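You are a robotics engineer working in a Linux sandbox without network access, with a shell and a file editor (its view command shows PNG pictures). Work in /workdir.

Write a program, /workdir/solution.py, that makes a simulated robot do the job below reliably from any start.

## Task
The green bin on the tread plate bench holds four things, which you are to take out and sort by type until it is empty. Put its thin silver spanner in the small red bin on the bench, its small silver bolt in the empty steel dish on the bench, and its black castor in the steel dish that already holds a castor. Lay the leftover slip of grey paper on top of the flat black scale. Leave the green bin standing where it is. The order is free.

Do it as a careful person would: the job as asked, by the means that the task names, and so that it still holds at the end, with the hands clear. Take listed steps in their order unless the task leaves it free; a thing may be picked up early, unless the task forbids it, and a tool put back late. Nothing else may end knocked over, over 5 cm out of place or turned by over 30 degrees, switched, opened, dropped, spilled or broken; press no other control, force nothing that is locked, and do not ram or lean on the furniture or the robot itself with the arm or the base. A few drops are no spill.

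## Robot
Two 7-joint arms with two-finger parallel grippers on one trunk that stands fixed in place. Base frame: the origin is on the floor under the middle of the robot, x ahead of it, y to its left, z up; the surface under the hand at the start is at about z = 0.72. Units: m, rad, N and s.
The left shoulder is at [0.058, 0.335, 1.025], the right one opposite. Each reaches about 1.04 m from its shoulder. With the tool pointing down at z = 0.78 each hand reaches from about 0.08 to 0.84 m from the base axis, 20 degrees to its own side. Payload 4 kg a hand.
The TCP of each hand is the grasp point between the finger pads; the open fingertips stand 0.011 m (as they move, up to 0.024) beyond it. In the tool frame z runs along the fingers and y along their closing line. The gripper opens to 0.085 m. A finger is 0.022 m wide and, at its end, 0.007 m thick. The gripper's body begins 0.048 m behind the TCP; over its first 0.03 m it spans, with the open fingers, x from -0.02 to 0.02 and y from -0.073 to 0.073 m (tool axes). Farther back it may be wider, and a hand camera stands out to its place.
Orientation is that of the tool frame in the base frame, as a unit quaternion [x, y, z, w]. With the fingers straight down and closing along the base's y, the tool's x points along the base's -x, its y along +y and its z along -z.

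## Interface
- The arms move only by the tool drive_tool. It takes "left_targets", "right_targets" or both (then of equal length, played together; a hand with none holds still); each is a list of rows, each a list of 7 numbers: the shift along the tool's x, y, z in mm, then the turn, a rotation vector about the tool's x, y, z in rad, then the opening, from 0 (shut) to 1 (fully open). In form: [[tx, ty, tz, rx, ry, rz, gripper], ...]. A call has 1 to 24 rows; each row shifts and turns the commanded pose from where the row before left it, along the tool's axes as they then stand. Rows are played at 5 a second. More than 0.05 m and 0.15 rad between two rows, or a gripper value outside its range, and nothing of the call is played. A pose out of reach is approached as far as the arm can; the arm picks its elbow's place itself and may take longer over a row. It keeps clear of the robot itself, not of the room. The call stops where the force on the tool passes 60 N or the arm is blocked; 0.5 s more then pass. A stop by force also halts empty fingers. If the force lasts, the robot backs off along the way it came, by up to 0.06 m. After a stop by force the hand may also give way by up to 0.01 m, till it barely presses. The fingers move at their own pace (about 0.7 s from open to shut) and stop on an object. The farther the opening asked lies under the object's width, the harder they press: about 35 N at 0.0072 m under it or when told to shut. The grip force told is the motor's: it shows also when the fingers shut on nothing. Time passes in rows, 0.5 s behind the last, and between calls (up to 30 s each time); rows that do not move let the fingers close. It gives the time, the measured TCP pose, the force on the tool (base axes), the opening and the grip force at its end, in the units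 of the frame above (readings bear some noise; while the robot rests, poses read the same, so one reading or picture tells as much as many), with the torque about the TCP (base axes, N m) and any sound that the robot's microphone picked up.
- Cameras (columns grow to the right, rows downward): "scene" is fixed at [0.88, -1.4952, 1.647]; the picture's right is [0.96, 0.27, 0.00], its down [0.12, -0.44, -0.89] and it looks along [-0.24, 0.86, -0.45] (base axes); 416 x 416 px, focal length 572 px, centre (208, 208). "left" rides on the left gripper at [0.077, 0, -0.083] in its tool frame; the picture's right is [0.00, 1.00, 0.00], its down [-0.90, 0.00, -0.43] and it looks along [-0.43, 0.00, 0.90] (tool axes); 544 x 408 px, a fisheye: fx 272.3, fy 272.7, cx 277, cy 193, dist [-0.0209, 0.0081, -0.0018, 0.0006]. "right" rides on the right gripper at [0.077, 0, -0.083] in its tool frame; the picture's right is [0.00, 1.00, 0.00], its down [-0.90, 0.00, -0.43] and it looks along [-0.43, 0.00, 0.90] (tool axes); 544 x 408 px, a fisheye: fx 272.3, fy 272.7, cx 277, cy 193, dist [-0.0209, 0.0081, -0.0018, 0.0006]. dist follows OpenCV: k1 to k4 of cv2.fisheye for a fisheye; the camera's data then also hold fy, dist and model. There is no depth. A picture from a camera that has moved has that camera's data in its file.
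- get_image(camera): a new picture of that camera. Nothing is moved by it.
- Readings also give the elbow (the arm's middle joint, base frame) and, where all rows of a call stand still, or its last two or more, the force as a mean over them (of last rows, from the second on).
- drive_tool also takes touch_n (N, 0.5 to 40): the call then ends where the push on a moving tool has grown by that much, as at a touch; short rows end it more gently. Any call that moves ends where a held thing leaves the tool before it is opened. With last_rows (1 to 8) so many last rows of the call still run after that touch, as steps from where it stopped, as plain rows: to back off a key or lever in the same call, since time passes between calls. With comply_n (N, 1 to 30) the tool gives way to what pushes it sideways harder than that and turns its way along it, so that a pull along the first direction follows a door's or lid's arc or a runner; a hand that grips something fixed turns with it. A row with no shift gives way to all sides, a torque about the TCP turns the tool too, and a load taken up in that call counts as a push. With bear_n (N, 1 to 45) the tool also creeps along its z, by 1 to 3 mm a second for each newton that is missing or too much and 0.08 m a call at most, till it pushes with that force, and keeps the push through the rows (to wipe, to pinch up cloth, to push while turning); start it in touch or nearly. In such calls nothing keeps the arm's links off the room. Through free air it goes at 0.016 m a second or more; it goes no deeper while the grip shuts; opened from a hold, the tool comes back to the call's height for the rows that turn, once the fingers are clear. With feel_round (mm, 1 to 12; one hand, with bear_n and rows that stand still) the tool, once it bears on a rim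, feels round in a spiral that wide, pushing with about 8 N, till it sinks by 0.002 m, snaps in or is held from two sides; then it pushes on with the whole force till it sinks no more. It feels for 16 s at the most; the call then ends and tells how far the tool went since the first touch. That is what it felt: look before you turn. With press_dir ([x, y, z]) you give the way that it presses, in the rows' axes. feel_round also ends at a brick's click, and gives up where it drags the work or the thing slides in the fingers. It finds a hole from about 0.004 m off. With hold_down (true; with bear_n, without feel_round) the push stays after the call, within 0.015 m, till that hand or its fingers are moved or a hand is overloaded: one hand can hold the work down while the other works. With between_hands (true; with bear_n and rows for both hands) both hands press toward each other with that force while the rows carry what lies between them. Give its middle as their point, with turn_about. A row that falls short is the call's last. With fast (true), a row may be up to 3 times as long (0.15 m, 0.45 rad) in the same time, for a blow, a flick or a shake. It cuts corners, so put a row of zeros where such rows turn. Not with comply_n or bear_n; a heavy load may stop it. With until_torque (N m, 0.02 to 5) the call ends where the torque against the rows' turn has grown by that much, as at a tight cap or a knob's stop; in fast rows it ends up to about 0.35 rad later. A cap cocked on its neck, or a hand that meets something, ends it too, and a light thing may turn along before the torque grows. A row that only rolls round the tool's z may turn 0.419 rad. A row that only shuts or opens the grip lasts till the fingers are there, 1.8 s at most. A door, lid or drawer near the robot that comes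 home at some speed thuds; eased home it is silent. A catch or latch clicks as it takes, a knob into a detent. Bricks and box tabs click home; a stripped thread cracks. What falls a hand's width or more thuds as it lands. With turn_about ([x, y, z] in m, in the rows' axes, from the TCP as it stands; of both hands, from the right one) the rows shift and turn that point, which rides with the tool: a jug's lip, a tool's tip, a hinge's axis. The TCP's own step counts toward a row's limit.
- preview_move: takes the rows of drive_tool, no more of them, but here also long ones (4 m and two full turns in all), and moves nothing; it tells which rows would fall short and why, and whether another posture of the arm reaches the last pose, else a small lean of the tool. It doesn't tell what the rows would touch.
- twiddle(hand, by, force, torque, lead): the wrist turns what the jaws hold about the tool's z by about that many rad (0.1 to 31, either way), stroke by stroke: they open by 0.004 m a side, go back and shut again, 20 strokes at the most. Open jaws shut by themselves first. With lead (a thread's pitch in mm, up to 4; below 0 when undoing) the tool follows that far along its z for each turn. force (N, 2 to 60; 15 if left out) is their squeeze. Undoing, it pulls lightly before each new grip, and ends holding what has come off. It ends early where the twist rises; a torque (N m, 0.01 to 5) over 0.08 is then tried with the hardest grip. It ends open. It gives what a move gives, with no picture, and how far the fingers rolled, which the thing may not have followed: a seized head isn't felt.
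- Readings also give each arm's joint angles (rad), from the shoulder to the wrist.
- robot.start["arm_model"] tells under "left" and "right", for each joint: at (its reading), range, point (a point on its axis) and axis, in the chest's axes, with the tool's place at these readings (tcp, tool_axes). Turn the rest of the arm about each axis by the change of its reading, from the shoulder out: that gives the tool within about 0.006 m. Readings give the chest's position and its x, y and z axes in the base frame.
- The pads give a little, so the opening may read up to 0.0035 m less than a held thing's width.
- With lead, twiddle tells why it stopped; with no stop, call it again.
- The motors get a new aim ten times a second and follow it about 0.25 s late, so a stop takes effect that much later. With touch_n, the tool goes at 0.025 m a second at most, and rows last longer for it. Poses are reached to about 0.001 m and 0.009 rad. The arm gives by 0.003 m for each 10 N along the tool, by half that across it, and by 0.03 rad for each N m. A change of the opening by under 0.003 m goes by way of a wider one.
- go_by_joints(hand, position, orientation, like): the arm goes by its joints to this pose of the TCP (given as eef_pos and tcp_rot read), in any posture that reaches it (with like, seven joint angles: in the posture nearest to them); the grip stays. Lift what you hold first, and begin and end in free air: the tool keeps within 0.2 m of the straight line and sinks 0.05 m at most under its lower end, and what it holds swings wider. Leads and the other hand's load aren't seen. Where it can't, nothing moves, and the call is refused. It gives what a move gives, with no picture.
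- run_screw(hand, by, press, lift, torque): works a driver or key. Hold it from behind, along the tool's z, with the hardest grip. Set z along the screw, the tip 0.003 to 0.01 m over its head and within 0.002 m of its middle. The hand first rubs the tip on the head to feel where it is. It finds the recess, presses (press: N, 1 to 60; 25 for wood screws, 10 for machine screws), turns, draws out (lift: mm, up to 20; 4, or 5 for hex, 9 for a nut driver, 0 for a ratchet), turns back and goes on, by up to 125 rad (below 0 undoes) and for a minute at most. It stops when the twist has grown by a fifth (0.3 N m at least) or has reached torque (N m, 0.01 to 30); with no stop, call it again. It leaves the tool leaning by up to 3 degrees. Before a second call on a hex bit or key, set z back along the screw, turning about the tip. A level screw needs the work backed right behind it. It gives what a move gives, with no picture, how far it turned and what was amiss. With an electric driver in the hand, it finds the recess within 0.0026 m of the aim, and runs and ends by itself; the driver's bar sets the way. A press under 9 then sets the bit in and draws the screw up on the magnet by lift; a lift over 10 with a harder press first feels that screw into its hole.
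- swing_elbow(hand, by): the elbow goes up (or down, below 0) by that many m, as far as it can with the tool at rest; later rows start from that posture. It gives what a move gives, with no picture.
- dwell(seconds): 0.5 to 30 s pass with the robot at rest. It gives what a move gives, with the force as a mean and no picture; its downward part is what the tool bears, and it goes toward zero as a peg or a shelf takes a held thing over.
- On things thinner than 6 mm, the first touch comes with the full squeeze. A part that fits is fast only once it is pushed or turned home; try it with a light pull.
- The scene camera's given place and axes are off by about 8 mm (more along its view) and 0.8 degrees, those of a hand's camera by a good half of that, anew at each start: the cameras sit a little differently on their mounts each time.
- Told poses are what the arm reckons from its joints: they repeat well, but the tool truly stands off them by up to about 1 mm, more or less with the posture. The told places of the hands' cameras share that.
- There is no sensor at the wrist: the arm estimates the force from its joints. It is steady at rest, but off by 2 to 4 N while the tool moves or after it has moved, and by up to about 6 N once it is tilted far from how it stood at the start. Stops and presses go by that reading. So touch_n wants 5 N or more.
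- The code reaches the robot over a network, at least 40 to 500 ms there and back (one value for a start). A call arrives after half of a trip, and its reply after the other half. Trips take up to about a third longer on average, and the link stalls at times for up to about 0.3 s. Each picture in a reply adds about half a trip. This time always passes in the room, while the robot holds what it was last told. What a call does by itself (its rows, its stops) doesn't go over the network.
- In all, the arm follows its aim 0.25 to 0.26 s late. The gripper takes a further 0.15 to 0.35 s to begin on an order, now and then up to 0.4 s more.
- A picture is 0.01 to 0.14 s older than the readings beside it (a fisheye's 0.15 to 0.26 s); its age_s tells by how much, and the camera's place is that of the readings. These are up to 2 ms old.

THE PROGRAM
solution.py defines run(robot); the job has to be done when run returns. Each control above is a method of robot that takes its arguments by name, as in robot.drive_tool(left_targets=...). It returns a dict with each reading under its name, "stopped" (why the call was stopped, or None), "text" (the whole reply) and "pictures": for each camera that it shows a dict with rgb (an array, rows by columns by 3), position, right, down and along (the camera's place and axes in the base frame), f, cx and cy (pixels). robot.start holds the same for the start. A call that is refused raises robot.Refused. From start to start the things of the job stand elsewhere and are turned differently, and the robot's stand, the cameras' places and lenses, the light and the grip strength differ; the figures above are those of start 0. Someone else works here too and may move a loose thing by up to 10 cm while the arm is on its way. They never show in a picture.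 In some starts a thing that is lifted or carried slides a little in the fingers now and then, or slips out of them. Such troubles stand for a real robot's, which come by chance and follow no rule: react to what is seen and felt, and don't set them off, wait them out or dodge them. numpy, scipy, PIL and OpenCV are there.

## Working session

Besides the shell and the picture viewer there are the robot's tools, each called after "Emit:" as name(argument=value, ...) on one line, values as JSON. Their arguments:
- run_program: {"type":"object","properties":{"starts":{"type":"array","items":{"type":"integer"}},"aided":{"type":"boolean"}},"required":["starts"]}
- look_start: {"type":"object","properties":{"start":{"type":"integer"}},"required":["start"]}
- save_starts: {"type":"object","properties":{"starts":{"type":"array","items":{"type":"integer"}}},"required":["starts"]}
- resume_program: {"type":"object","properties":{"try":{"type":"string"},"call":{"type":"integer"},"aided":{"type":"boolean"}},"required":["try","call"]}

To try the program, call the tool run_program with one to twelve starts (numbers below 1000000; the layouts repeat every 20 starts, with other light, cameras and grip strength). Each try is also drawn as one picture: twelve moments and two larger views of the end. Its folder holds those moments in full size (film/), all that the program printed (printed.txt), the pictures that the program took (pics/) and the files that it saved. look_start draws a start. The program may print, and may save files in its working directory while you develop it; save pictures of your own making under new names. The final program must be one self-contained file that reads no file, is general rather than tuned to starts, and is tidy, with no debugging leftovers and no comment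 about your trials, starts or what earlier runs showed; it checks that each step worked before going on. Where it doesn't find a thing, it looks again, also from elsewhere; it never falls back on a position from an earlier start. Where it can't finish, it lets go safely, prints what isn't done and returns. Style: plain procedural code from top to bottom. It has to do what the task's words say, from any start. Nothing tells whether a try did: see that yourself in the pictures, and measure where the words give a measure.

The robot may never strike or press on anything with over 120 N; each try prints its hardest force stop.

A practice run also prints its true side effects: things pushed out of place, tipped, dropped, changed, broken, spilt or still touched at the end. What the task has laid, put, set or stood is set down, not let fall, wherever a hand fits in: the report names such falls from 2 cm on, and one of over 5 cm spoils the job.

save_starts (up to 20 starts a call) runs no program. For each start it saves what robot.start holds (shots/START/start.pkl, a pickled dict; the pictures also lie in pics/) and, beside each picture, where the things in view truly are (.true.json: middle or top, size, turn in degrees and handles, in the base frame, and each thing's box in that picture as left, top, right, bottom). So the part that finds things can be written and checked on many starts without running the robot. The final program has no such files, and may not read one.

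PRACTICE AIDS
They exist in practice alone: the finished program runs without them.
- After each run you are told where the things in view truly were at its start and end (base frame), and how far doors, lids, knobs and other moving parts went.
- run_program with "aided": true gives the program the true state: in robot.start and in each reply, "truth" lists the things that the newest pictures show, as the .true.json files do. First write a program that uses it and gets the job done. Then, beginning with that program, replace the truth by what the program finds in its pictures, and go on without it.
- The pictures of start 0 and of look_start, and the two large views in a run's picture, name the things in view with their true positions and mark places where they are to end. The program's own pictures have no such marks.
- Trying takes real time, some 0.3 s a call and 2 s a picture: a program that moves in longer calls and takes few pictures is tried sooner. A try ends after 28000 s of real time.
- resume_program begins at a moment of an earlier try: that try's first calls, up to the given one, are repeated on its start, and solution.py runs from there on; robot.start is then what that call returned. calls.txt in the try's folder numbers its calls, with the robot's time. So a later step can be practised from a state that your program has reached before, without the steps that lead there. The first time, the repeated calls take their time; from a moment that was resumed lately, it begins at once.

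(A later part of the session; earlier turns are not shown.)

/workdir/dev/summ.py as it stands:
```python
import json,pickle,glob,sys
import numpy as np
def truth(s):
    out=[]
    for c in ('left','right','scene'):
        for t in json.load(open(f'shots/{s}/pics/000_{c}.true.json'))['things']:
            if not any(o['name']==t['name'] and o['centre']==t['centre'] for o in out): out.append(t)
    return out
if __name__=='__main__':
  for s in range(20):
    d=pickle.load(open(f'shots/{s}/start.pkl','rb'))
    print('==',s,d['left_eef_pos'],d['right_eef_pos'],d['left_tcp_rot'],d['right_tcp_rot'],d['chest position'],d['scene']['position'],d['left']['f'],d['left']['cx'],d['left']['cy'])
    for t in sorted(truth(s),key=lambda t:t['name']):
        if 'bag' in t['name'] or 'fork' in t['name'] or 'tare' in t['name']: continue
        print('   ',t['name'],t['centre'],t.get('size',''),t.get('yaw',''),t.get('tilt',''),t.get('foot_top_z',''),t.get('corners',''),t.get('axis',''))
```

```bash
cd /workdir; sed -i "s/d\['scene'\]/d['pictures']['scene']/; s/d\['left'\]/d['pictures']['left']/g" dev/summ.py; python3 dev/summ.py
```

```text
== 0 [0.4486, 0.3061, 1.1062] [0.374, -0.0392, 1.0361] [0.0, 1.0, 0.0, 0.0] [-0.001, 1.0, 0.0, 0.0] [0.0003, 0.0002, 1.0246] [ 0.88   -1.4952  1.647 ] 272.3 277.0 193.0
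    bare castor [0.476, 0.101, 0.726] [0.05, 0.05, 0.004] -89.0 0 [0.724, 0.729]  
    bare castor wheel [0.476, 0.087, 0.765]      [1.0, -0.01, 0.0]
    castor bolt [0.485, 0.024, 0.728] [0.02, 0.011, 0.01] -90.0 8 [0.722, 0.734]  
    far brake castor wheel [0.747, 0.356, 0.775]      [0.98, -0.22, 0.0]
    kitchen scale [0.487, 0.492, 0.729] [0.17, 0.22, 0.018] -84.0 0 [0.72, 0.738]  
    large green spares bin [0.505, 0.12, 0.79] [0.2, 0.3, 0.14] 0.0 0 [0.72, 0.86]  
    paper scrap [0.505, 0.19, 0.724]     [[0.572, 0.214, 0.724], [0.513, 0.26, 0.724], [0.439, 0.166, 0.724], [0.498, 0.12, 0.724]] 
    small red spares bin [0.519, -0.36, 0.77] [0.13, 0.2, 0.1] 93.0 0 [0.72, 0.82]  
    spanner [0.55, 0.075, 0.728] [0.174, 0.03, 0.009] -90.0 1 [0.722, 0.733]  
    steel parts dish [0.75, 0.37, 0.741] [0.15, 0.146, 0.042] -90.0 0 [0.72, 0.762]  
    steel parts dish [0.514, -0.119, 0.741] [0.15, 0.146, 0.042] 92.0 0 [0.72, 0.762]  
== 1 [0.4072, 0.2137, 1.1024] [0.4267, -0.171, 1.0875] [0.0, 1.0, 0.0, 0.001] [0.0, 1.0, 0.001, 0.001] [0.0002, -0.0001, 1.0248] [ 0.7294 -0.2629  1.924 ] 272.3 277.0 193.0
    bare castor [0.526, 0.051, 0.726] [0.05, 0.05, 0.004] -89.0 0 [0.724, 0.729]  
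    bare castor wheel [0.526, 0.037, 0.765]      [1.0, -0.01, 0.0]
    kitchen scale [0.551, 0.43, 0.729] [0.17, 0.22, 0.018] -161.0 0 [0.72, 0.738]  
    large green spares bin [0.555, 0.07, 0.79] [0.2, 0.3, 0.14] 0.0 0 [0.72, 0.86]  
    paper scrap [0.555, 0.14, 0.724]     [[0.622, 0.164, 0.724], [0.563, 0.21, 0.724], [0.489, 0.116, 0.724], [0.548, 0.069, 0.724]] 
    small red spares bin [0.581, -0.409, 0.77] [0.13, 0.2, 0.1] -31.0 0 [0.72, 0.82]  
    spanner [0.6, 0.025, 0.728] [0.174, 0.03, 0.009] -90.0 1 [0.722, 0.733]  
    steel parts dish [0.8, 0.32, 0.741] [0.15, 0.146, 0.042] -90.0 0 [0.72, 0.762]  
    steel parts dish [0.584, -0.187, 0.741] [0.15, 0.146, 0.042] -78.0 0 [0.72, 0.762]  
== 2 [0.5031, 0.3746, 1.0382] [0.4499, -0.095, 1.1139] [0.0, 1.0, 0.0, 0.0] [0.001, 1.0, 0.0, 0.0] [0.0, -0.0002, 1.0248] [ 0.5301 -0.1683  1.9556] 272.3 277.0 193.0
    bare castor [0.526, 0.101, 0.726] [0.05, 0.05, 0.004] -89.0 0 [0.724, 0.729]  
    bare castor wheel [0.526, 0.087, 0.765]      [1.0, -0.01, 0.0]
    far brake castor [0.8, 0.37, 0.736] [0.05, 0.05, 0.004] -90.0 0 [0.734, 0.738]  
    far brake castor pedal [0.793, 0.336, 0.746]      [-0.98, 0.22, 0.0]
    far brake castor wheel [0.797, 0.356, 0.775]      [0.98, -0.22, 0.0]
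    kitchen scale [0.535, 0.414, 0.729] [0.17, 0.22, 0.018] 64.0 0 [0.72, 0.738]  
    large green spares bin [0.555, 0.12, 0.79] [0.2, 0.3, 0.14] 0.0 0 [0.72, 0.86]  
    paper scrap [0.555, 0.19, 0.724]     [[0.622, 0.214, 0.724], [0.563, 0.26, 0.724], [0.489, 0.166, 0.724], [0.548, 0.119, 0.724]] 
    small red spares bin [0.58, -0.405, 0.77] [0.13, 0.2, 0.1] 28.0 0 [0.72, 0.82]  
    spanner [0.6, 0.075, 0.728] [0.174, 0.03, 0.009] -90.0 1 [0.722, 0.733]  
    steel parts dish [0.8, 0.37, 0.741] [0.15, 0.146, 0.042] -90.0 0 [0.72, 0.762]  
    steel parts dish [0.609, -0.182, 0.741] [0.15, 0.146, 0.042] 93.0 0 [0.72, 0.762]  
== 3 [0.4042, 0.2193, 1.1067] [0.4323, -0.1562, 1.0619] [0.001, 1.0, 0.0, 0.0] [0.0, 1.0, 0.0, -0.001] [0.0001, 0.0, 1.0248] [ 0.7147 -0.1203  1.9193] 272.3 277.0 193.0
    bare castor [0.476, 0.051, 0.726] [0.05, 0.05, 0.004] -89.0 0 [0.724, 0.729]  
    bare castor wheel [0.476, 0.037, 0.765]      [1.0, -0.01, 0.0]
    castor bolt [0.485, -0.026, 0.728] [0.02, 0.011, 0.01] -90.0 8 [0.722, 0.734]  
    kitchen scale [0.484, 0.379, 0.729] [0.17, 0.22, 0.018] -95.0 0 [0.72, 0.738]  
    large green spares bin [0.505, 0.07, 0.79] [0.2, 0.3, 0.14] 0.0 0 [0.72, 0.86]  
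    paper scrap [0.505, 0.14, 0.724]     [[0.572, 0.164, 0.724], [0.513, 0.21, 0.724], [0.439, 0.116, 0.724], [0.498, 0.069, 0.724]] 
    small red spares bin [0.486, -0.425, 0.77] [0.13, 0.2, 0.1] 123.0 0 [0.72, 0.82]  
    spanner [0.55, 0.025, 0.728] [0.174, 0.03, 0.009] -90.0 1 [0.722, 0.733]  
    steel parts dish [0.75, 0.32, 0.741] [0.15, 0.146, 0.042] -90.0 0 [0.72, 0.762]  
    steel parts dish [0.52, -0.17, 0.741] [0.15, 0.146, 0.042] -90.0 0 [0.72, 0.762]  
== 4 [0.5205, 0.366, 1.043] [0.4462, -0.1113, 1.1032] [-0.001, 1.0, 0.0, 0.0] [0.001, 1.0, 0.001, 0.0] [-0.0001, -0.0, 1.0247] [ 0.5529 -0.059   1.9455] 272.3 277.0 193.0
    bare castor [0.476, 0.051, 0.726] [0.05, 0.05, 0.004] -89.0 0 [0.724, 0.729]  
    bare castor wheel [0.476, 0.037, 0.765]      [1.0, -0.01, 0.0]
    far brake castor [0.75, 0.32, 0.736] [0.05, 0.05, 0.004] -90.0 0 [0.734, 0.738]  
    far brake castor pedal [0.743, 0.286, 0.746]      [-0.98, 0.22, 0.0]
    far brake castor wheel [0.747, 0.306, 0.775]      [0.98, -0.22, 0.0]
    kitchen scale [0.504, 0.402, 0.729] [0.17, 0.22, 0.018] 118.0 0 [0.72, 0.738]  
    large green spares bin [0.505, 0.07, 0.79] [0.2, 0.3, 0.14] 0.0 0 [0.72, 0.86]  
    paper scrap [0.505, 0.14, 0.724]     [[0.572, 0.164, 0.724], [0.513, 0.21, 0.724], [0.439, 0.116, 0.724], [0.498, 0.069, 0.724]] 
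    small red spares bin [0.504, -0.413, 0.77] [0.13, 0.2, 0.1] -100.0 0 [0.72, 0.82]  
    spanner [0.55, 0.025, 0.728] [0.174, 0.03, 0.009] -90.0 1 [0.722, 0.733]  
    steel parts dish [0.75, 0.32, 0.741] [0.15, 0.146, 0.042] -90.0 0 [0.72, 0.762]  
    steel parts dish [0.52, -0.17, 0.741] [0.15, 0.146, 0.042] -90.0 0 [0.72, 0.762]  
== 5 [0.4898, 0.2346, 1.0564] [0.4484, -0.1015, 1.1113] [0.001, 1.0, 0.0, 0.0] [0.0, 1.0, 0.0, 0.001] [-0.0001, 0.0001, 1.0248] [0.8056 0.1558 1.9014] 272.3 277.0 193.0
    bare castor [0.476, 0.051, 0.726] [0.05, 0.05, 0.004] -89.0 0 [0.724, 0.729]  
    bare castor wheel [0.476, 0.037, 0.765]      [1.0, -0.01, 0.0]
    castor bolt [0.485, -0.026, 0.728] [0.02, 0.011, 0.01] -90.0 8 [0.722, 0.734]  
    castor wheel [0.72, 0.078, 0.736]      [-0.01, 0.22, 0.98]
    far brake castor [0.75, 0.32, 0.736] [0.05, 0.05, 0.004] -90.0 0 [0.734, 0.738]  
    far brake castor pedal [0.743, 0.286, 0.746]      [-0.98, 0.22, 0.0]
    far brake castor wheel [0.747, 0.306, 0.775]      [0.98, -0.22, 0.0]
    kitchen scale [0.51, 0.461, 0.729] [0.17, 0.22, 0.018] 94.0 0 [0.72, 0.738]  
    large green spares bin [0.505, 0.07, 0.79] [0.2, 0.3, 0.14] 0.0 0 [0.72, 0.86]  
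    paper scrap [0.505, 0.14, 0.724]     [[0.572, 0.164, 0.724], [0.513, 0.21, 0.724], [0.439, 0.116, 0.724], [0.498, 0.069, 0.724]] 
    small red spares bin [0.511, -0.415, 0.77] [0.13, 0.2, 0.1] 93.0 0 [0.72, 0.82]  
    spanner [0.55, 0.025, 0.728] [0.174, 0.03, 0.009] -90.0 1 [0.722, 0.733]  
    steel parts dish [0.75, 0.32, 0.741] [0.15, 0.146, 0.042] -90.0 0 [0.72, 0.762]  
    steel parts dish [0.52, -0.17, 0.741] [0.15, 0.146, 0.042] -90.0 0 [0.72, 0.762]  
== 6 [0.4802, 0.2546, 1.0524] [0.4488, -0.0994, 1.0769] [0.0, 1.0, 0.0, 0.0] [0.0, 1.0, -0.001, 0.0] [-0.0001, -0.0, 1.0249] [0.7923 0.2328 1.9352] 272.3 277.0 193.0
    bare castor [0.526, 0.101, 0.726] [0.05, 0.05, 0.004] -89.0 0 [0.724, 0.729]  
    bare castor wheel [0.526, 0.087, 0.765]      [1.0, -0.01, 0.0]
    castor bolt [0.535, 0.024, 0.728] [0.02, 0.011, 0.01] -90.0 8 [0.722, 0.734]  
    castor wheel [0.77, 0.128, 0.736]      [-0.01, 0.22, 0.98]
    far brake castor pedal [0.793, 0.336, 0.746]      [-0.98, 0.22, 0.0]
    far brake castor wheel [0.797, 0.356, 0.775]      [0.98, -0.22, 0.0]
    kitchen scale [0.531, 0.452, 0.729] [0.17, 0.22, 0.018] -136.0 0 [0.72, 0.738]  
    large green spares bin [0.555, 0.12, 0.79] [0.2, 0.3, 0.14] 0.0 0 [0.72, 0.86]  
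    paper scrap [0.555, 0.19, 0.724]     [[0.622, 0.214, 0.724], [0.563, 0.26, 0.724], [0.489, 0.166, 0.724], [0.548, 0.119, 0.724]] 
    small red spares bin [0.581, -0.385, 0.77] [0.13, 0.2, 0.1] -5.0 0 [0.72, 0.82]  
    spanner [0.6, 0.075, 0.728] [0.174, 0.03, 0.009] -90.0 1 [0.722, 0.733]  
    steel parts dish [0.8, 0.37, 0.741] [0.15, 0.146, 0.042] -90.0 0 [0.72, 0.762]  
    steel parts dish [0.499, -0.141, 0.741] [0.15, 0.146, 0.042] 7.0 0 [0.72, 0.762]  
== 7 [0.425, 0.1741, 1.0814] [0.428, -0.1682, 1.1347] [0.001, 1.0, 0.0, 0.0] [0.0, 1.0, 0.001, 0.001] [0.0, 0.0, 1.0249] [0.7081 0.0795 1.9444] 272.3 277.0 193.0
    bare castor [0.526, 0.001, 0.726] [0.05, 0.05, 0.004] -89.0 0 [0.724, 0.729]  
    bare castor wheel [0.526, -0.013, 0.765]      [1.0, -0.01, 0.0]
    castor bolt [0.535, -0.076, 0.728] [0.02, 0.011, 0.01] -90.0 8 [0.722, 0.734]  
    kitchen scale [0.53, 0.359, 0.729] [0.17, 0.22, 0.018] 162.0 0 [0.72, 0.738]  
    large green spares bin [0.555, 0.02, 0.79] [0.2, 0.3, 0.14] 0.0 0 [0.72, 0.86]  
    paper scrap [0.555, 0.09, 0.724]     [[0.622, 0.114, 0.724], [0.563, 0.16, 0.724], [0.489, 0.066, 0.724], [0.548, 0.019, 0.724]] 
    small red spares bin [0.506, -0.455, 0.77] [0.13, 0.2, 0.1] -11.0 0 [0.72, 0.82]  
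    spanner [0.6, -0.025, 0.728] [0.174, 0.03, 0.009] -90.0 1 [0.722, 0.733]  
    steel parts dish [0.8, 0.27, 0.741] [0.15, 0.146, 0.042] -90.0 0 [0.72, 0.762]  
    steel parts dish [0.57, -0.22, 0.741] [0.15, 0.146, 0.042] -90.0 0 [0.72, 0.762]  
== 8 [0.4503, 0.3042, 1.0897] [0.3725, -0.0522, 1.0627] [0.0, 1.0, 0.0, 0.0] [0.0, 1.0, 0.0, 0.001] [-0.0, -0.0001, 1.0247] [ 0.7809 -0.0246  1.9163] 272.3 277.0 193.0
    bare castor [0.476, 0.101, 0.726] [0.05, 0.05, 0.004] -89.0 0 [0.724, 0.729]  
    bare castor wheel [0.476, 0.087, 0.765]      [1.0, -0.01, 0.0]
    castor bolt [0.485, 0.024, 0.728] [0.02, 0.011, 0.01] -90.0 8 [0.722, 0.734]  
    far brake castor wheel [0.747, 0.356, 0.775]      [0.98, -0.22, 0.0]
    kitchen scale [0.481, 0.437, 0.729] [0.17, 0.22, 0.018] 145.0 0 [0.72, 0.738]  
    large green spares bin [0.505, 0.12, 0.79] [0.2, 0.3, 0.14] 0.0 0 [0.72, 0.86]  
    paper scrap [0.505, 0.19, 0.724]     [[0.572, 0.214, 0.724], [0.513, 0.26, 0.724], [0.439, 0.166, 0.724], [0.498, 0.12, 0.724]] 
    small red spares bin [0.513, -0.327, 0.77] [0.13, 0.2, 0.1] -135.0 0 [0.72, 0.82]  
    spanner [0.55, 0.075, 0.728] [0.174, 0.03, 0.009] -90.0 1 [0.722, 0.733]  
    steel parts dish [0.75, 0.37, 0.741] [0.15, 0.146, 0.042] -90.0 0 [0.72, 0.762]  
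    steel parts dish [0.52, -0.12, 0.741] [0.15, 0.146, 0.042] -90.0 0 [0.72, 0.762]  
== 9 [0.4204, 0.1863, 1.0776] [0.447, -0.109, 1.0512] [0.0, 1.0, 0.0, 0.0] [0.001, 1.0, 0.0, 0.0] [-0.0001, -0.0002, 1.0249] [0.8233 0.1149 1.8883] 272.3 277.0 193.0
    bare castor [0.476, 0.051, 0.726] [0.05, 0.05, 0.004] -89.0 0 [0.724, 0.729]  
    bare castor wheel [0.476, 0.037, 0.765]      [1.0, -0.01, 0.0]
    castor bolt [0.485, -0.026, 0.728] [0.02, 0.011, 0.01] -90.0 8 [0.722, 0.734]  
    kitchen scale [0.496, 0.36, 0.729] [0.17, 0.22, 0.018] -13.0 0 [0.72, 0.738]  
    large green spares bin [0.505, 0.07, 0.79] [0.2, 0.3, 0.14] 0.0 0 [0.72, 0.86]  
    paper scrap [0.505, 0.14, 0.724]     [[0.572, 0.164, 0.724], [0.513, 0.21, 0.724], [0.439, 0.116, 0.724], [0.498, 0.069, 0.724]] 
    small red spares bin [0.478, -0.425, 0.77] [0.13, 0.2, 0.1] -130.0 0 [0.72, 0.82]  
    spanner [0.55, 0.025, 0.728] [0.174, 0.03, 0.009] -90.0 1 [0.722, 0.733]  
    steel parts dish [0.75, 0.32, 0.741] [0.15, 0.146, 0.042] -90.0 0 [0.72, 0.762]  
    steel parts dish [0.537, -0.203, 0.741] [0.15, 0.146, 0.042] 175.0 0 [0.72, 0.762]  
== 10 [0.4278, 0.1683, 1.083] [0.4391, -0.1364, 1.0464] [0.001, 1.0, 0.001, 0.0] [0.0, 1.0, 0.0, 0.0] [-0.0003, -0.0, 1.0247] [ 0.0133 -0.8657  1.3634] 272.3 277.0 193.0
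    bare castor [0.476, 0.001, 0.726] [0.05, 0.05, 0.004] -89.0 0 [0.724, 0.729]  
    bare castor wheel [0.476, -0.013, 0.765]      [1.0, -0.01, 0.0]
    castor bolt [0.485, -0.076, 0.728] [0.02, 0.011, 0.01] -90.0 8 [0.722, 0.734]  
    castor wheel [0.72, -0.134, 0.736]      [0.01, -0.22, 0.98]
    kitchen scale [0.475, 0.37, 0.729] [0.17, 0.22, 0.018] 161.0 0 [0.72, 0.738]  
    large green spares bin [0.505, 0.02, 0.79] [0.2, 0.3, 0.14] 0.0 0 [0.72, 0.86]  
    paper scrap [0.505, 0.09, 0.724]     [[0.572, 0.114, 0.724], [0.513, 0.16, 0.724], [0.439, 0.066, 0.724], [0.498, 0.019, 0.724]] 
    small red spares bin [0.491, -0.492, 0.77] [0.13, 0.2, 0.1] -15.0 0 [0.72, 0.82]  
    spanner [0.55, -0.025, 0.728] [0.174, 0.03, 0.009] -90.0 1 [0.722, 0.733]  
    steel parts dish [0.75, 0.27, 0.741] [0.15, 0.146, 0.042] -90.0 0 [0.72, 0.762]  
    steel parts dish [0.52, -0.22, 0.741] [0.15, 0.146, 0.042] -90.0 0 [0.72, 0.762]  
== 11 [0.4731, 0.2688, 1.0514] [0.4504, -0.0915, 1.0963] [0.0, 1.0, 0.001, 0.001] [0.0, 1.0, 0.0, 0.0] [-0.0001, -0.0001, 1.0249] [0.8225 0.2414 1.8829] 272.3 277.0 193.0
    bare castor [0.526, 0.051, 0.726] [0.05, 0.05, 0.004] -89.0 0 [0.724, 0.729]  
    bare castor wheel [0.526, 0.037, 0.765]      [1.0, -0.01, 0.0]
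    castor bolt [0.535, -0.026, 0.728] [0.02, 0.011, 0.01] -90.0 8 [0.722, 0.734]  
    far brake castor pedal [0.793, 0.286, 0.746]      [-0.98, 0.22, 0.0]
    far brake castor wheel [0.797, 0.306, 0.775]      [0.98, -0.22, 0.0]
    kitchen scale [0.576, 0.433, 0.729] [0.17, 0.22, 0.018] 178.0 0 [0.72, 0.738]  
    large green spares bin [0.555, 0.07, 0.79] [0.2, 0.3, 0.14] 0.0 0 [0.72, 0.86]  
    paper scrap [0.555, 0.14, 0.724]     [[0.622, 0.164, 0.724], [0.563, 0.21, 0.724], [0.489, 0.116, 0.724], [0.548, 0.069, 0.724]] 
    small red spares bin [0.525, -0.344, 0.77] [0.13, 0.2, 0.1] -86.0 0 [0.72, 0.82]  
    spanner [0.6, 0.025, 0.728] [0.174, 0.03, 0.009] -90.0 1 [0.722, 0.733]  
    steel parts dish [0.8, 0.32, 0.741] [0.15, 0.146, 0.042] -90.0 0 [0.72, 0.762]  
    steel parts dish [0.57, -0.17, 0.741] [0.15, 0.146, 0.042] -90.0 0 [0.72, 0.762]  
== 12 [0.4953, 0.2254, 1.06] [0.4285, -0.1672, 1.0989] [0.0, 1.0, 0.0, 0.001] [0.001, 1.0, 0.0, 0.0] [-0.0001, -0.0, 1.0249] [ 0.692  -0.2909  1.8693] 272.3 277.0 193.0
    bare castor [0.526, 0.001, 0.726] [0.05, 0.05, 0.004] -89.0 0 [0.724, 0.729]  
    bare castor wheel [0.526, -0.013, 0.765]      [1.0, -0.01, 0.0]
    far brake castor [0.8, 0.27, 0.736] [0.05, 0.05, 0.004] -90.0 0 [0.734, 0.738]  
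    far brake castor pedal [0.793, 0.236, 0.746]      [-0.98, 0.22, 0.0]
    far brake castor wheel [0.797, 0.256, 0.775]      [0.98, -0.22, 0.0]
    kitchen scale [0.549, 0.332, 0.729] [0.17, 0.22, 0.018] 28.0 0 [0.72, 0.738]  
    large green spares bin [0.555, 0.02, 0.79] [0.2, 0.3, 0.14] 0.0 0 [0.72, 0.86]  
    paper scrap [0.555, 0.09, 0.724]     [[0.622, 0.114, 0.724], [0.563, 0.16, 0.724], [0.489, 0.066, 0.724], [0.548, 0.019, 0.724]] 
    small red spares bin [0.566, -0.413, 0.77] [0.13, 0.2, 0.1] -103.0 0 [0.72, 0.82]  
    spanner [0.6, -0.025, 0.728] [0.174, 0.03, 0.009] -90.0 1 [0.722, 0.733]  
    steel parts dish [0.8, 0.27, 0.741] [0.15, 0.146, 0.042] -90.0 0 [0.72, 0.762]  
    steel parts dish [0.496, -0.233, 0.741] [0.15, 0.146, 0.042] -175.0 0 [0.72, 0.762]  
== 13 [0.44, 0.3196, 1.1223] [0.452, -0.0842, 1.0355] [-0.001, 1.0, 0.0, 0.001] [0.0, 1.0, 0.0, 0.0] [0.0, 0.0, 1.0249] [0.6298 0.1486 1.9557] 272.3 277.0 193.0
    bare castor [0.476, 0.101, 0.726] [0.05, 0.05, 0.004] -89.0 0 [0.724, 0.729]  
    bare castor wheel [0.476, 0.087, 0.765]      [1.0, -0.01, 0.0]
    castor bolt [0.485, 0.024, 0.728] [0.02, 0.011, 0.01] -90.0 8 [0.722, 0.734]  
    castor wheel [0.72, -0.034, 0.736]      [0.01, -0.22, 0.98]
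    kitchen scale [0.529, 0.499, 0.729] [0.17, 0.22, 0.018] 106.0 0 [0.72, 0.738]  
    large green spares bin [0.505, 0.12, 0.79] [0.2, 0.3, 0.14] 0.0 0 [0.72, 0.86]  
    paper scrap [0.505, 0.19, 0.724]     [[0.572, 0.214, 0.724], [0.513, 0.26, 0.724], [0.439, 0.166, 0.724], [0.498, 0.12, 0.724]] 
    small red spares bin [0.512, -0.354, 0.77] [0.13, 0.2, 0.1] -167.0 0 [0.72, 0.82]  
    spanner [0.55, 0.075, 0.728] [0.174, 0.03, 0.009] -90.0 1 [0.722, 0.733]  
    steel parts dish [0.75, 0.37, 0.741] [0.15, 0.146, 0.042] -90.0 0 [0.72, 0.762]  
    steel parts dish [0.462, -0.122, 0.741] [0.15, 0.146, 0.042] 3.0 0 [0.72, 0.762]  
== 14 [0.444, 0.3136, 1.1089] [0.4379, -0.14, 1.1281] [0.0, 1.0, 0.0, 0.0] [0.0, 1.0, 0.0, 0.0] [0.0, 0.0002, 1.0247] [0.7689 0.0211 1.9234] 272.3 277.0 193.0
    bare castor [0.476, 0.051, 0.726] [0.05, 0.05, 0.004] -89.0 0 [0.724, 0.729]  
    bare castor wheel [0.476, 0.037, 0.765]      [1.0, -0.01, 0.0]
    kitchen scale [0.521, 0.428, 0.729] [0.17, 0.22, 0.018] 58.0 0 [0.72, 0.738]  
    large green spares bin [0.505, 0.07, 0.79] [0.2, 0.3, 0.14] 0.0 0 [0.72, 0.86]  
    paper scrap [0.505, 0.14, 0.724]     [[0.572, 0.164, 0.724], [0.513, 0.21, 0.724], [0.439, 0.116, 0.724], [0.498, 0.069, 0.724]] 
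    small red spares bin [0.504, -0.383, 0.77] [0.13, 0.2, 0.1] 115.0 0 [0.72, 0.82]  
    spanner [0.55, 0.025, 0.728] [0.174, 0.03, 0.009] -90.0 1 [0.722, 0.733]  
    steel parts dish [0.75, 0.32, 0.741] [0.15, 0.146, 0.042] -90.0 0 [0.72, 0.762]  
    steel parts dish [0.474, -0.183, 0.741] [0.15, 0.146, 0.042] 175.0 0 [0.72, 0.762]  
== 15 [0.4029, 0.2221, 1.1376] [0.4464, -0.1096, 1.116] [0.0, 1.0, 0.0, 0.0] [0.0, 1.0, 0.0, 0.0] [0.0001, 0.0, 1.0247] [ 0.656  -0.0161  1.9338] 272.3 277.0 193.0
    bare castor [0.526, 0.101, 0.726] [0.05, 0.05, 0.004] -89.0 0 [0.724, 0.729]  
    bare castor wheel [0.526, 0.087, 0.765]      [1.0, -0.01, 0.0]
    kitchen scale [0.588, 0.49, 0.729] [0.17, 0.22, 0.018] 102.0 0 [0.72, 0.738]  
    large green spares bin [0.555, 0.12, 0.79] [0.2, 0.3, 0.14] 0.0 0 [0.72, 0.86]  
    paper scrap [0.555, 0.19, 0.724]     [[0.622, 0.214, 0.724], [0.563, 0.26, 0.724], [0.489, 0.166, 0.724], [0.548, 0.119, 0.724]] 
    small red spares bin [0.559, -0.341, 0.77] [0.13, 0.2, 0.1] 109.0 0 [0.72, 0.82]  
    spanner [0.6, 0.075, 0.728] [0.174, 0.03, 0.009] -90.0 1 [0.722, 0.733]  
    steel parts dish [0.8, 0.37, 0.741] [0.15, 0.146, 0.042] -90.0 0 [0.72, 0.762]  
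    steel parts dish [0.543, -0.127, 0.741] [0.15, 0.146, 0.042] 5.0 0 [0.72, 0.762]  
== 16 [0.4945, 0.2256, 1.0356] [0.4355, -0.1499, 1.1334] [0.0, 1.0, 0.0, 0.0] [0.0, 1.0, 0.0, 0.0] [0.0001, 0.0001, 1.0249] [0.8295 0.2161 1.8405] 272.3 277.0 193.0
    bare castor [0.476, 0.001, 0.726] [0.05, 0.05, 0.004] -89.0 0 [0.724, 0.729]  
    bare castor wheel [0.476, -0.013, 0.765]      [1.0, -0.01, 0.0]
    castor wheel [0.72, 0.028, 0.736]      [-0.01, 0.22, 0.98]
    far brake castor [0.75, 0.27, 0.736] [0.05, 0.05, 0.004] -90.0 0 [0.734, 0.738]  
    far brake castor pedal [0.743, 0.236, 0.746]      [-0.98, 0.22, 0.0]
    far brake castor wheel [0.747, 0.256, 0.775]      [0.98, -0.22, 0.0]
    kitchen scale [0.487, 0.338, 0.729] [0.17, 0.22, 0.018] 79.0 0 [0.72, 0.738]  
    large green spares bin [0.505, 0.02, 0.79] [0.2, 0.3, 0.14] 0.0 0 [0.72, 0.86]  
    paper scrap [0.505, 0.09, 0.724]     [[0.572, 0.114, 0.724], [0.513, 0.16, 0.724], [0.439, 0.066, 0.724], [0.498, 0.019, 0.724]] 
    small red spares bin [0.494, -0.421, 0.77] [0.13, 0.2, 0.1] -4.0 0 [0.72, 0.82]  
    spanner [0.55, -0.025, 0.728] [0.174, 0.03, 0.009] -90.0 1 [0.722, 0.733]  
    steel parts dish [0.75, 0.27, 0.741] [0.15, 0.146, 0.042] -90.0 0 [0.72, 0.762]  
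    steel parts dish [0.52, -0.22, 0.741] [0.15, 0.146, 0.042] -90.0 0 [0.72, 0.762]  
== 17 [0.4854, 0.2447, 1.0529] [0.4457, -0.1148, 1.0421] [0.0, 1.0, -0.002, 0.001] [0.0, 1.0, 0.0, 0.0] [0.0, -0.0, 1.025] [0.7935 0.1269 1.8814] 272.3 277.0 193.0
    bare castor [0.426, 0.051, 0.726] [0.05, 0.05, 0.004] -89.0 0 [0.724, 0.729]  
    bare castor wheel [0.426, 0.037, 0.765]      [1.0, -0.01, 0.0]
    castor bolt [0.435, -0.026, 0.728] [0.02, 0.011, 0.01] -90.0 8 [0.722, 0.734]  
    far brake castor pedal [0.693, 0.287, 0.746]      [-0.98, 0.22, 0.0]
    far brake castor wheel [0.697, 0.306, 0.775]      [0.98, -0.22, 0.0]
    kitchen scale [0.503, 0.42, 0.729] [0.17, 0.22, 0.018] -173.0 0 [0.72, 0.738]  
    large green spares bin [0.455, 0.07, 0.79] [0.2, 0.3, 0.14] 0.0 0 [0.72, 0.86]  
    paper scrap [0.455, 0.14, 0.724]     [[0.522, 0.164, 0.724], [0.463, 0.21, 0.724], [0.389, 0.116, 0.724], [0.448, 0.07, 0.724]] 
    small red spares bin [0.454, -0.406, 0.77] [0.13, 0.2, 0.1] -68.0 0 [0.72, 0.82]  
    spanner [0.5, 0.025, 0.728] [0.174, 0.03, 0.009] -90.0 1 [0.722, 0.733]  
    steel parts dish [0.7, 0.32, 0.741] [0.15, 0.146, 0.042] -90.0 0 [0.72, 0.762]  
    steel parts dish [0.47, -0.17, 0.741] [0.15, 0.146, 0.042] -90.0 0 [0.72, 0.762]  
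== 18 [0.4575, 0.293, 1.0931] [0.4475, -0.1085, 1.0562] [0.0, 1.0, 0.0, 0.0] [-0.001, 1.0, -0.001, 0.002] [-0.0, 0.0001, 1.0249] [0.8169 0.0288 1.8967] 272.3 277.0 193.0
    bare castor [0.476, 0.051, 0.726] [0.05, 0.05, 0.004] -89.0 0 [0.724, 0.729]  
    bare castor wheel [0.476, 0.037, 0.765]      [1.0, -0.01, 0.0]
    castor bolt [0.485, -0.026, 0.728] [0.02, 0.011, 0.01] -90.0 8 [0.722, 0.734]  
    kitchen scale [0.504, 0.384, 0.729] [0.17, 0.22, 0.018] 129.0 0 [0.72, 0.738]  
    large green spares bin [0.505, 0.07, 0.79] [0.2, 0.3, 0.14] 0.0 0 [0.72, 0.86]  
    paper scrap [0.505, 0.14, 0.724]     [[0.572, 0.164, 0.724], [0.513, 0.21, 0.724], [0.439, 0.116, 0.724], [0.498, 0.07, 0.724]] 
    small red spares bin [0.513, -0.379, 0.77] [0.13, 0.2, 0.1] 175.0 0 [0.72, 0.82]  
    spanner [0.55, 0.025, 0.728] [0.174, 0.03, 0.009] -90.0 1 [0.722, 0.733]  
    steel parts dish [0.75, 0.32, 0.741] [0.15, 0.146, 0.042] -90.0 0 [0.72, 0.762]  
    steel parts dish [0.481, -0.171, 0.741] [0.15, 0.146, 0.042] 177.0 0 [0.72, 0.762]  
== 19 [0.4644, 0.2822, 1.0976] [0.454, -0.0732, 1.0898] [0.0, 1.0, -0.002, 0.0] [0.0, 1.0, 0.0, 0.0] [0.0001, 0.0, 1.0248] [ 0.7218 -0.1042  1.899 ] 272.3 277.0 193.0
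    bare castor [0.426, 0.101, 0.726] [0.05, 0.05, 0.004] -89.0 0 [0.724, 0.729]  
    bare castor wheel [0.426, 0.087, 0.765]      [1.0, -0.01, 0.0]
    castor bolt [0.435, 0.024, 0.728] [0.02, 0.011, 0.01] -90.0 8 [0.722, 0.734]  
    far brake castor wheel [0.697, 0.356, 0.775]      [0.98, -0.22, 0.0]
    kitchen scale [0.485, 0.446, 0.729] [0.17, 0.22, 0.018] 102.0 0 [0.72, 0.738]  
    large green spares bin [0.455, 0.12, 0.79] [0.2, 0.3, 0.14] 0.0 0 [0.72, 0.86]  
    paper scrap [0.455, 0.19, 0.724]     [[0.522, 0.214, 0.724], [0.463, 0.26, 0.724], [0.389, 0.166, 0.724], [0.448, 0.12, 0.724]] 
    small red spares bin [0.452, -0.373, 0.77] [0.13, 0.2, 0.1] -101.0 0 [0.72, 0.82]  
    spanner [0.5, 0.075, 0.728] [0.174, 0.03, 0.009] -90.0 1 [0.722, 0.733]  
    steel parts dish [0.7, 0.37, 0.741] [0.15, 0.146, 0.042] -90.0 0 [0.72, 0.762]  
    steel parts dish [0.484, -0.159, 0.741] [0.15, 0.146, 0.042] -33.0 0 [0.72, 0.762]  
```

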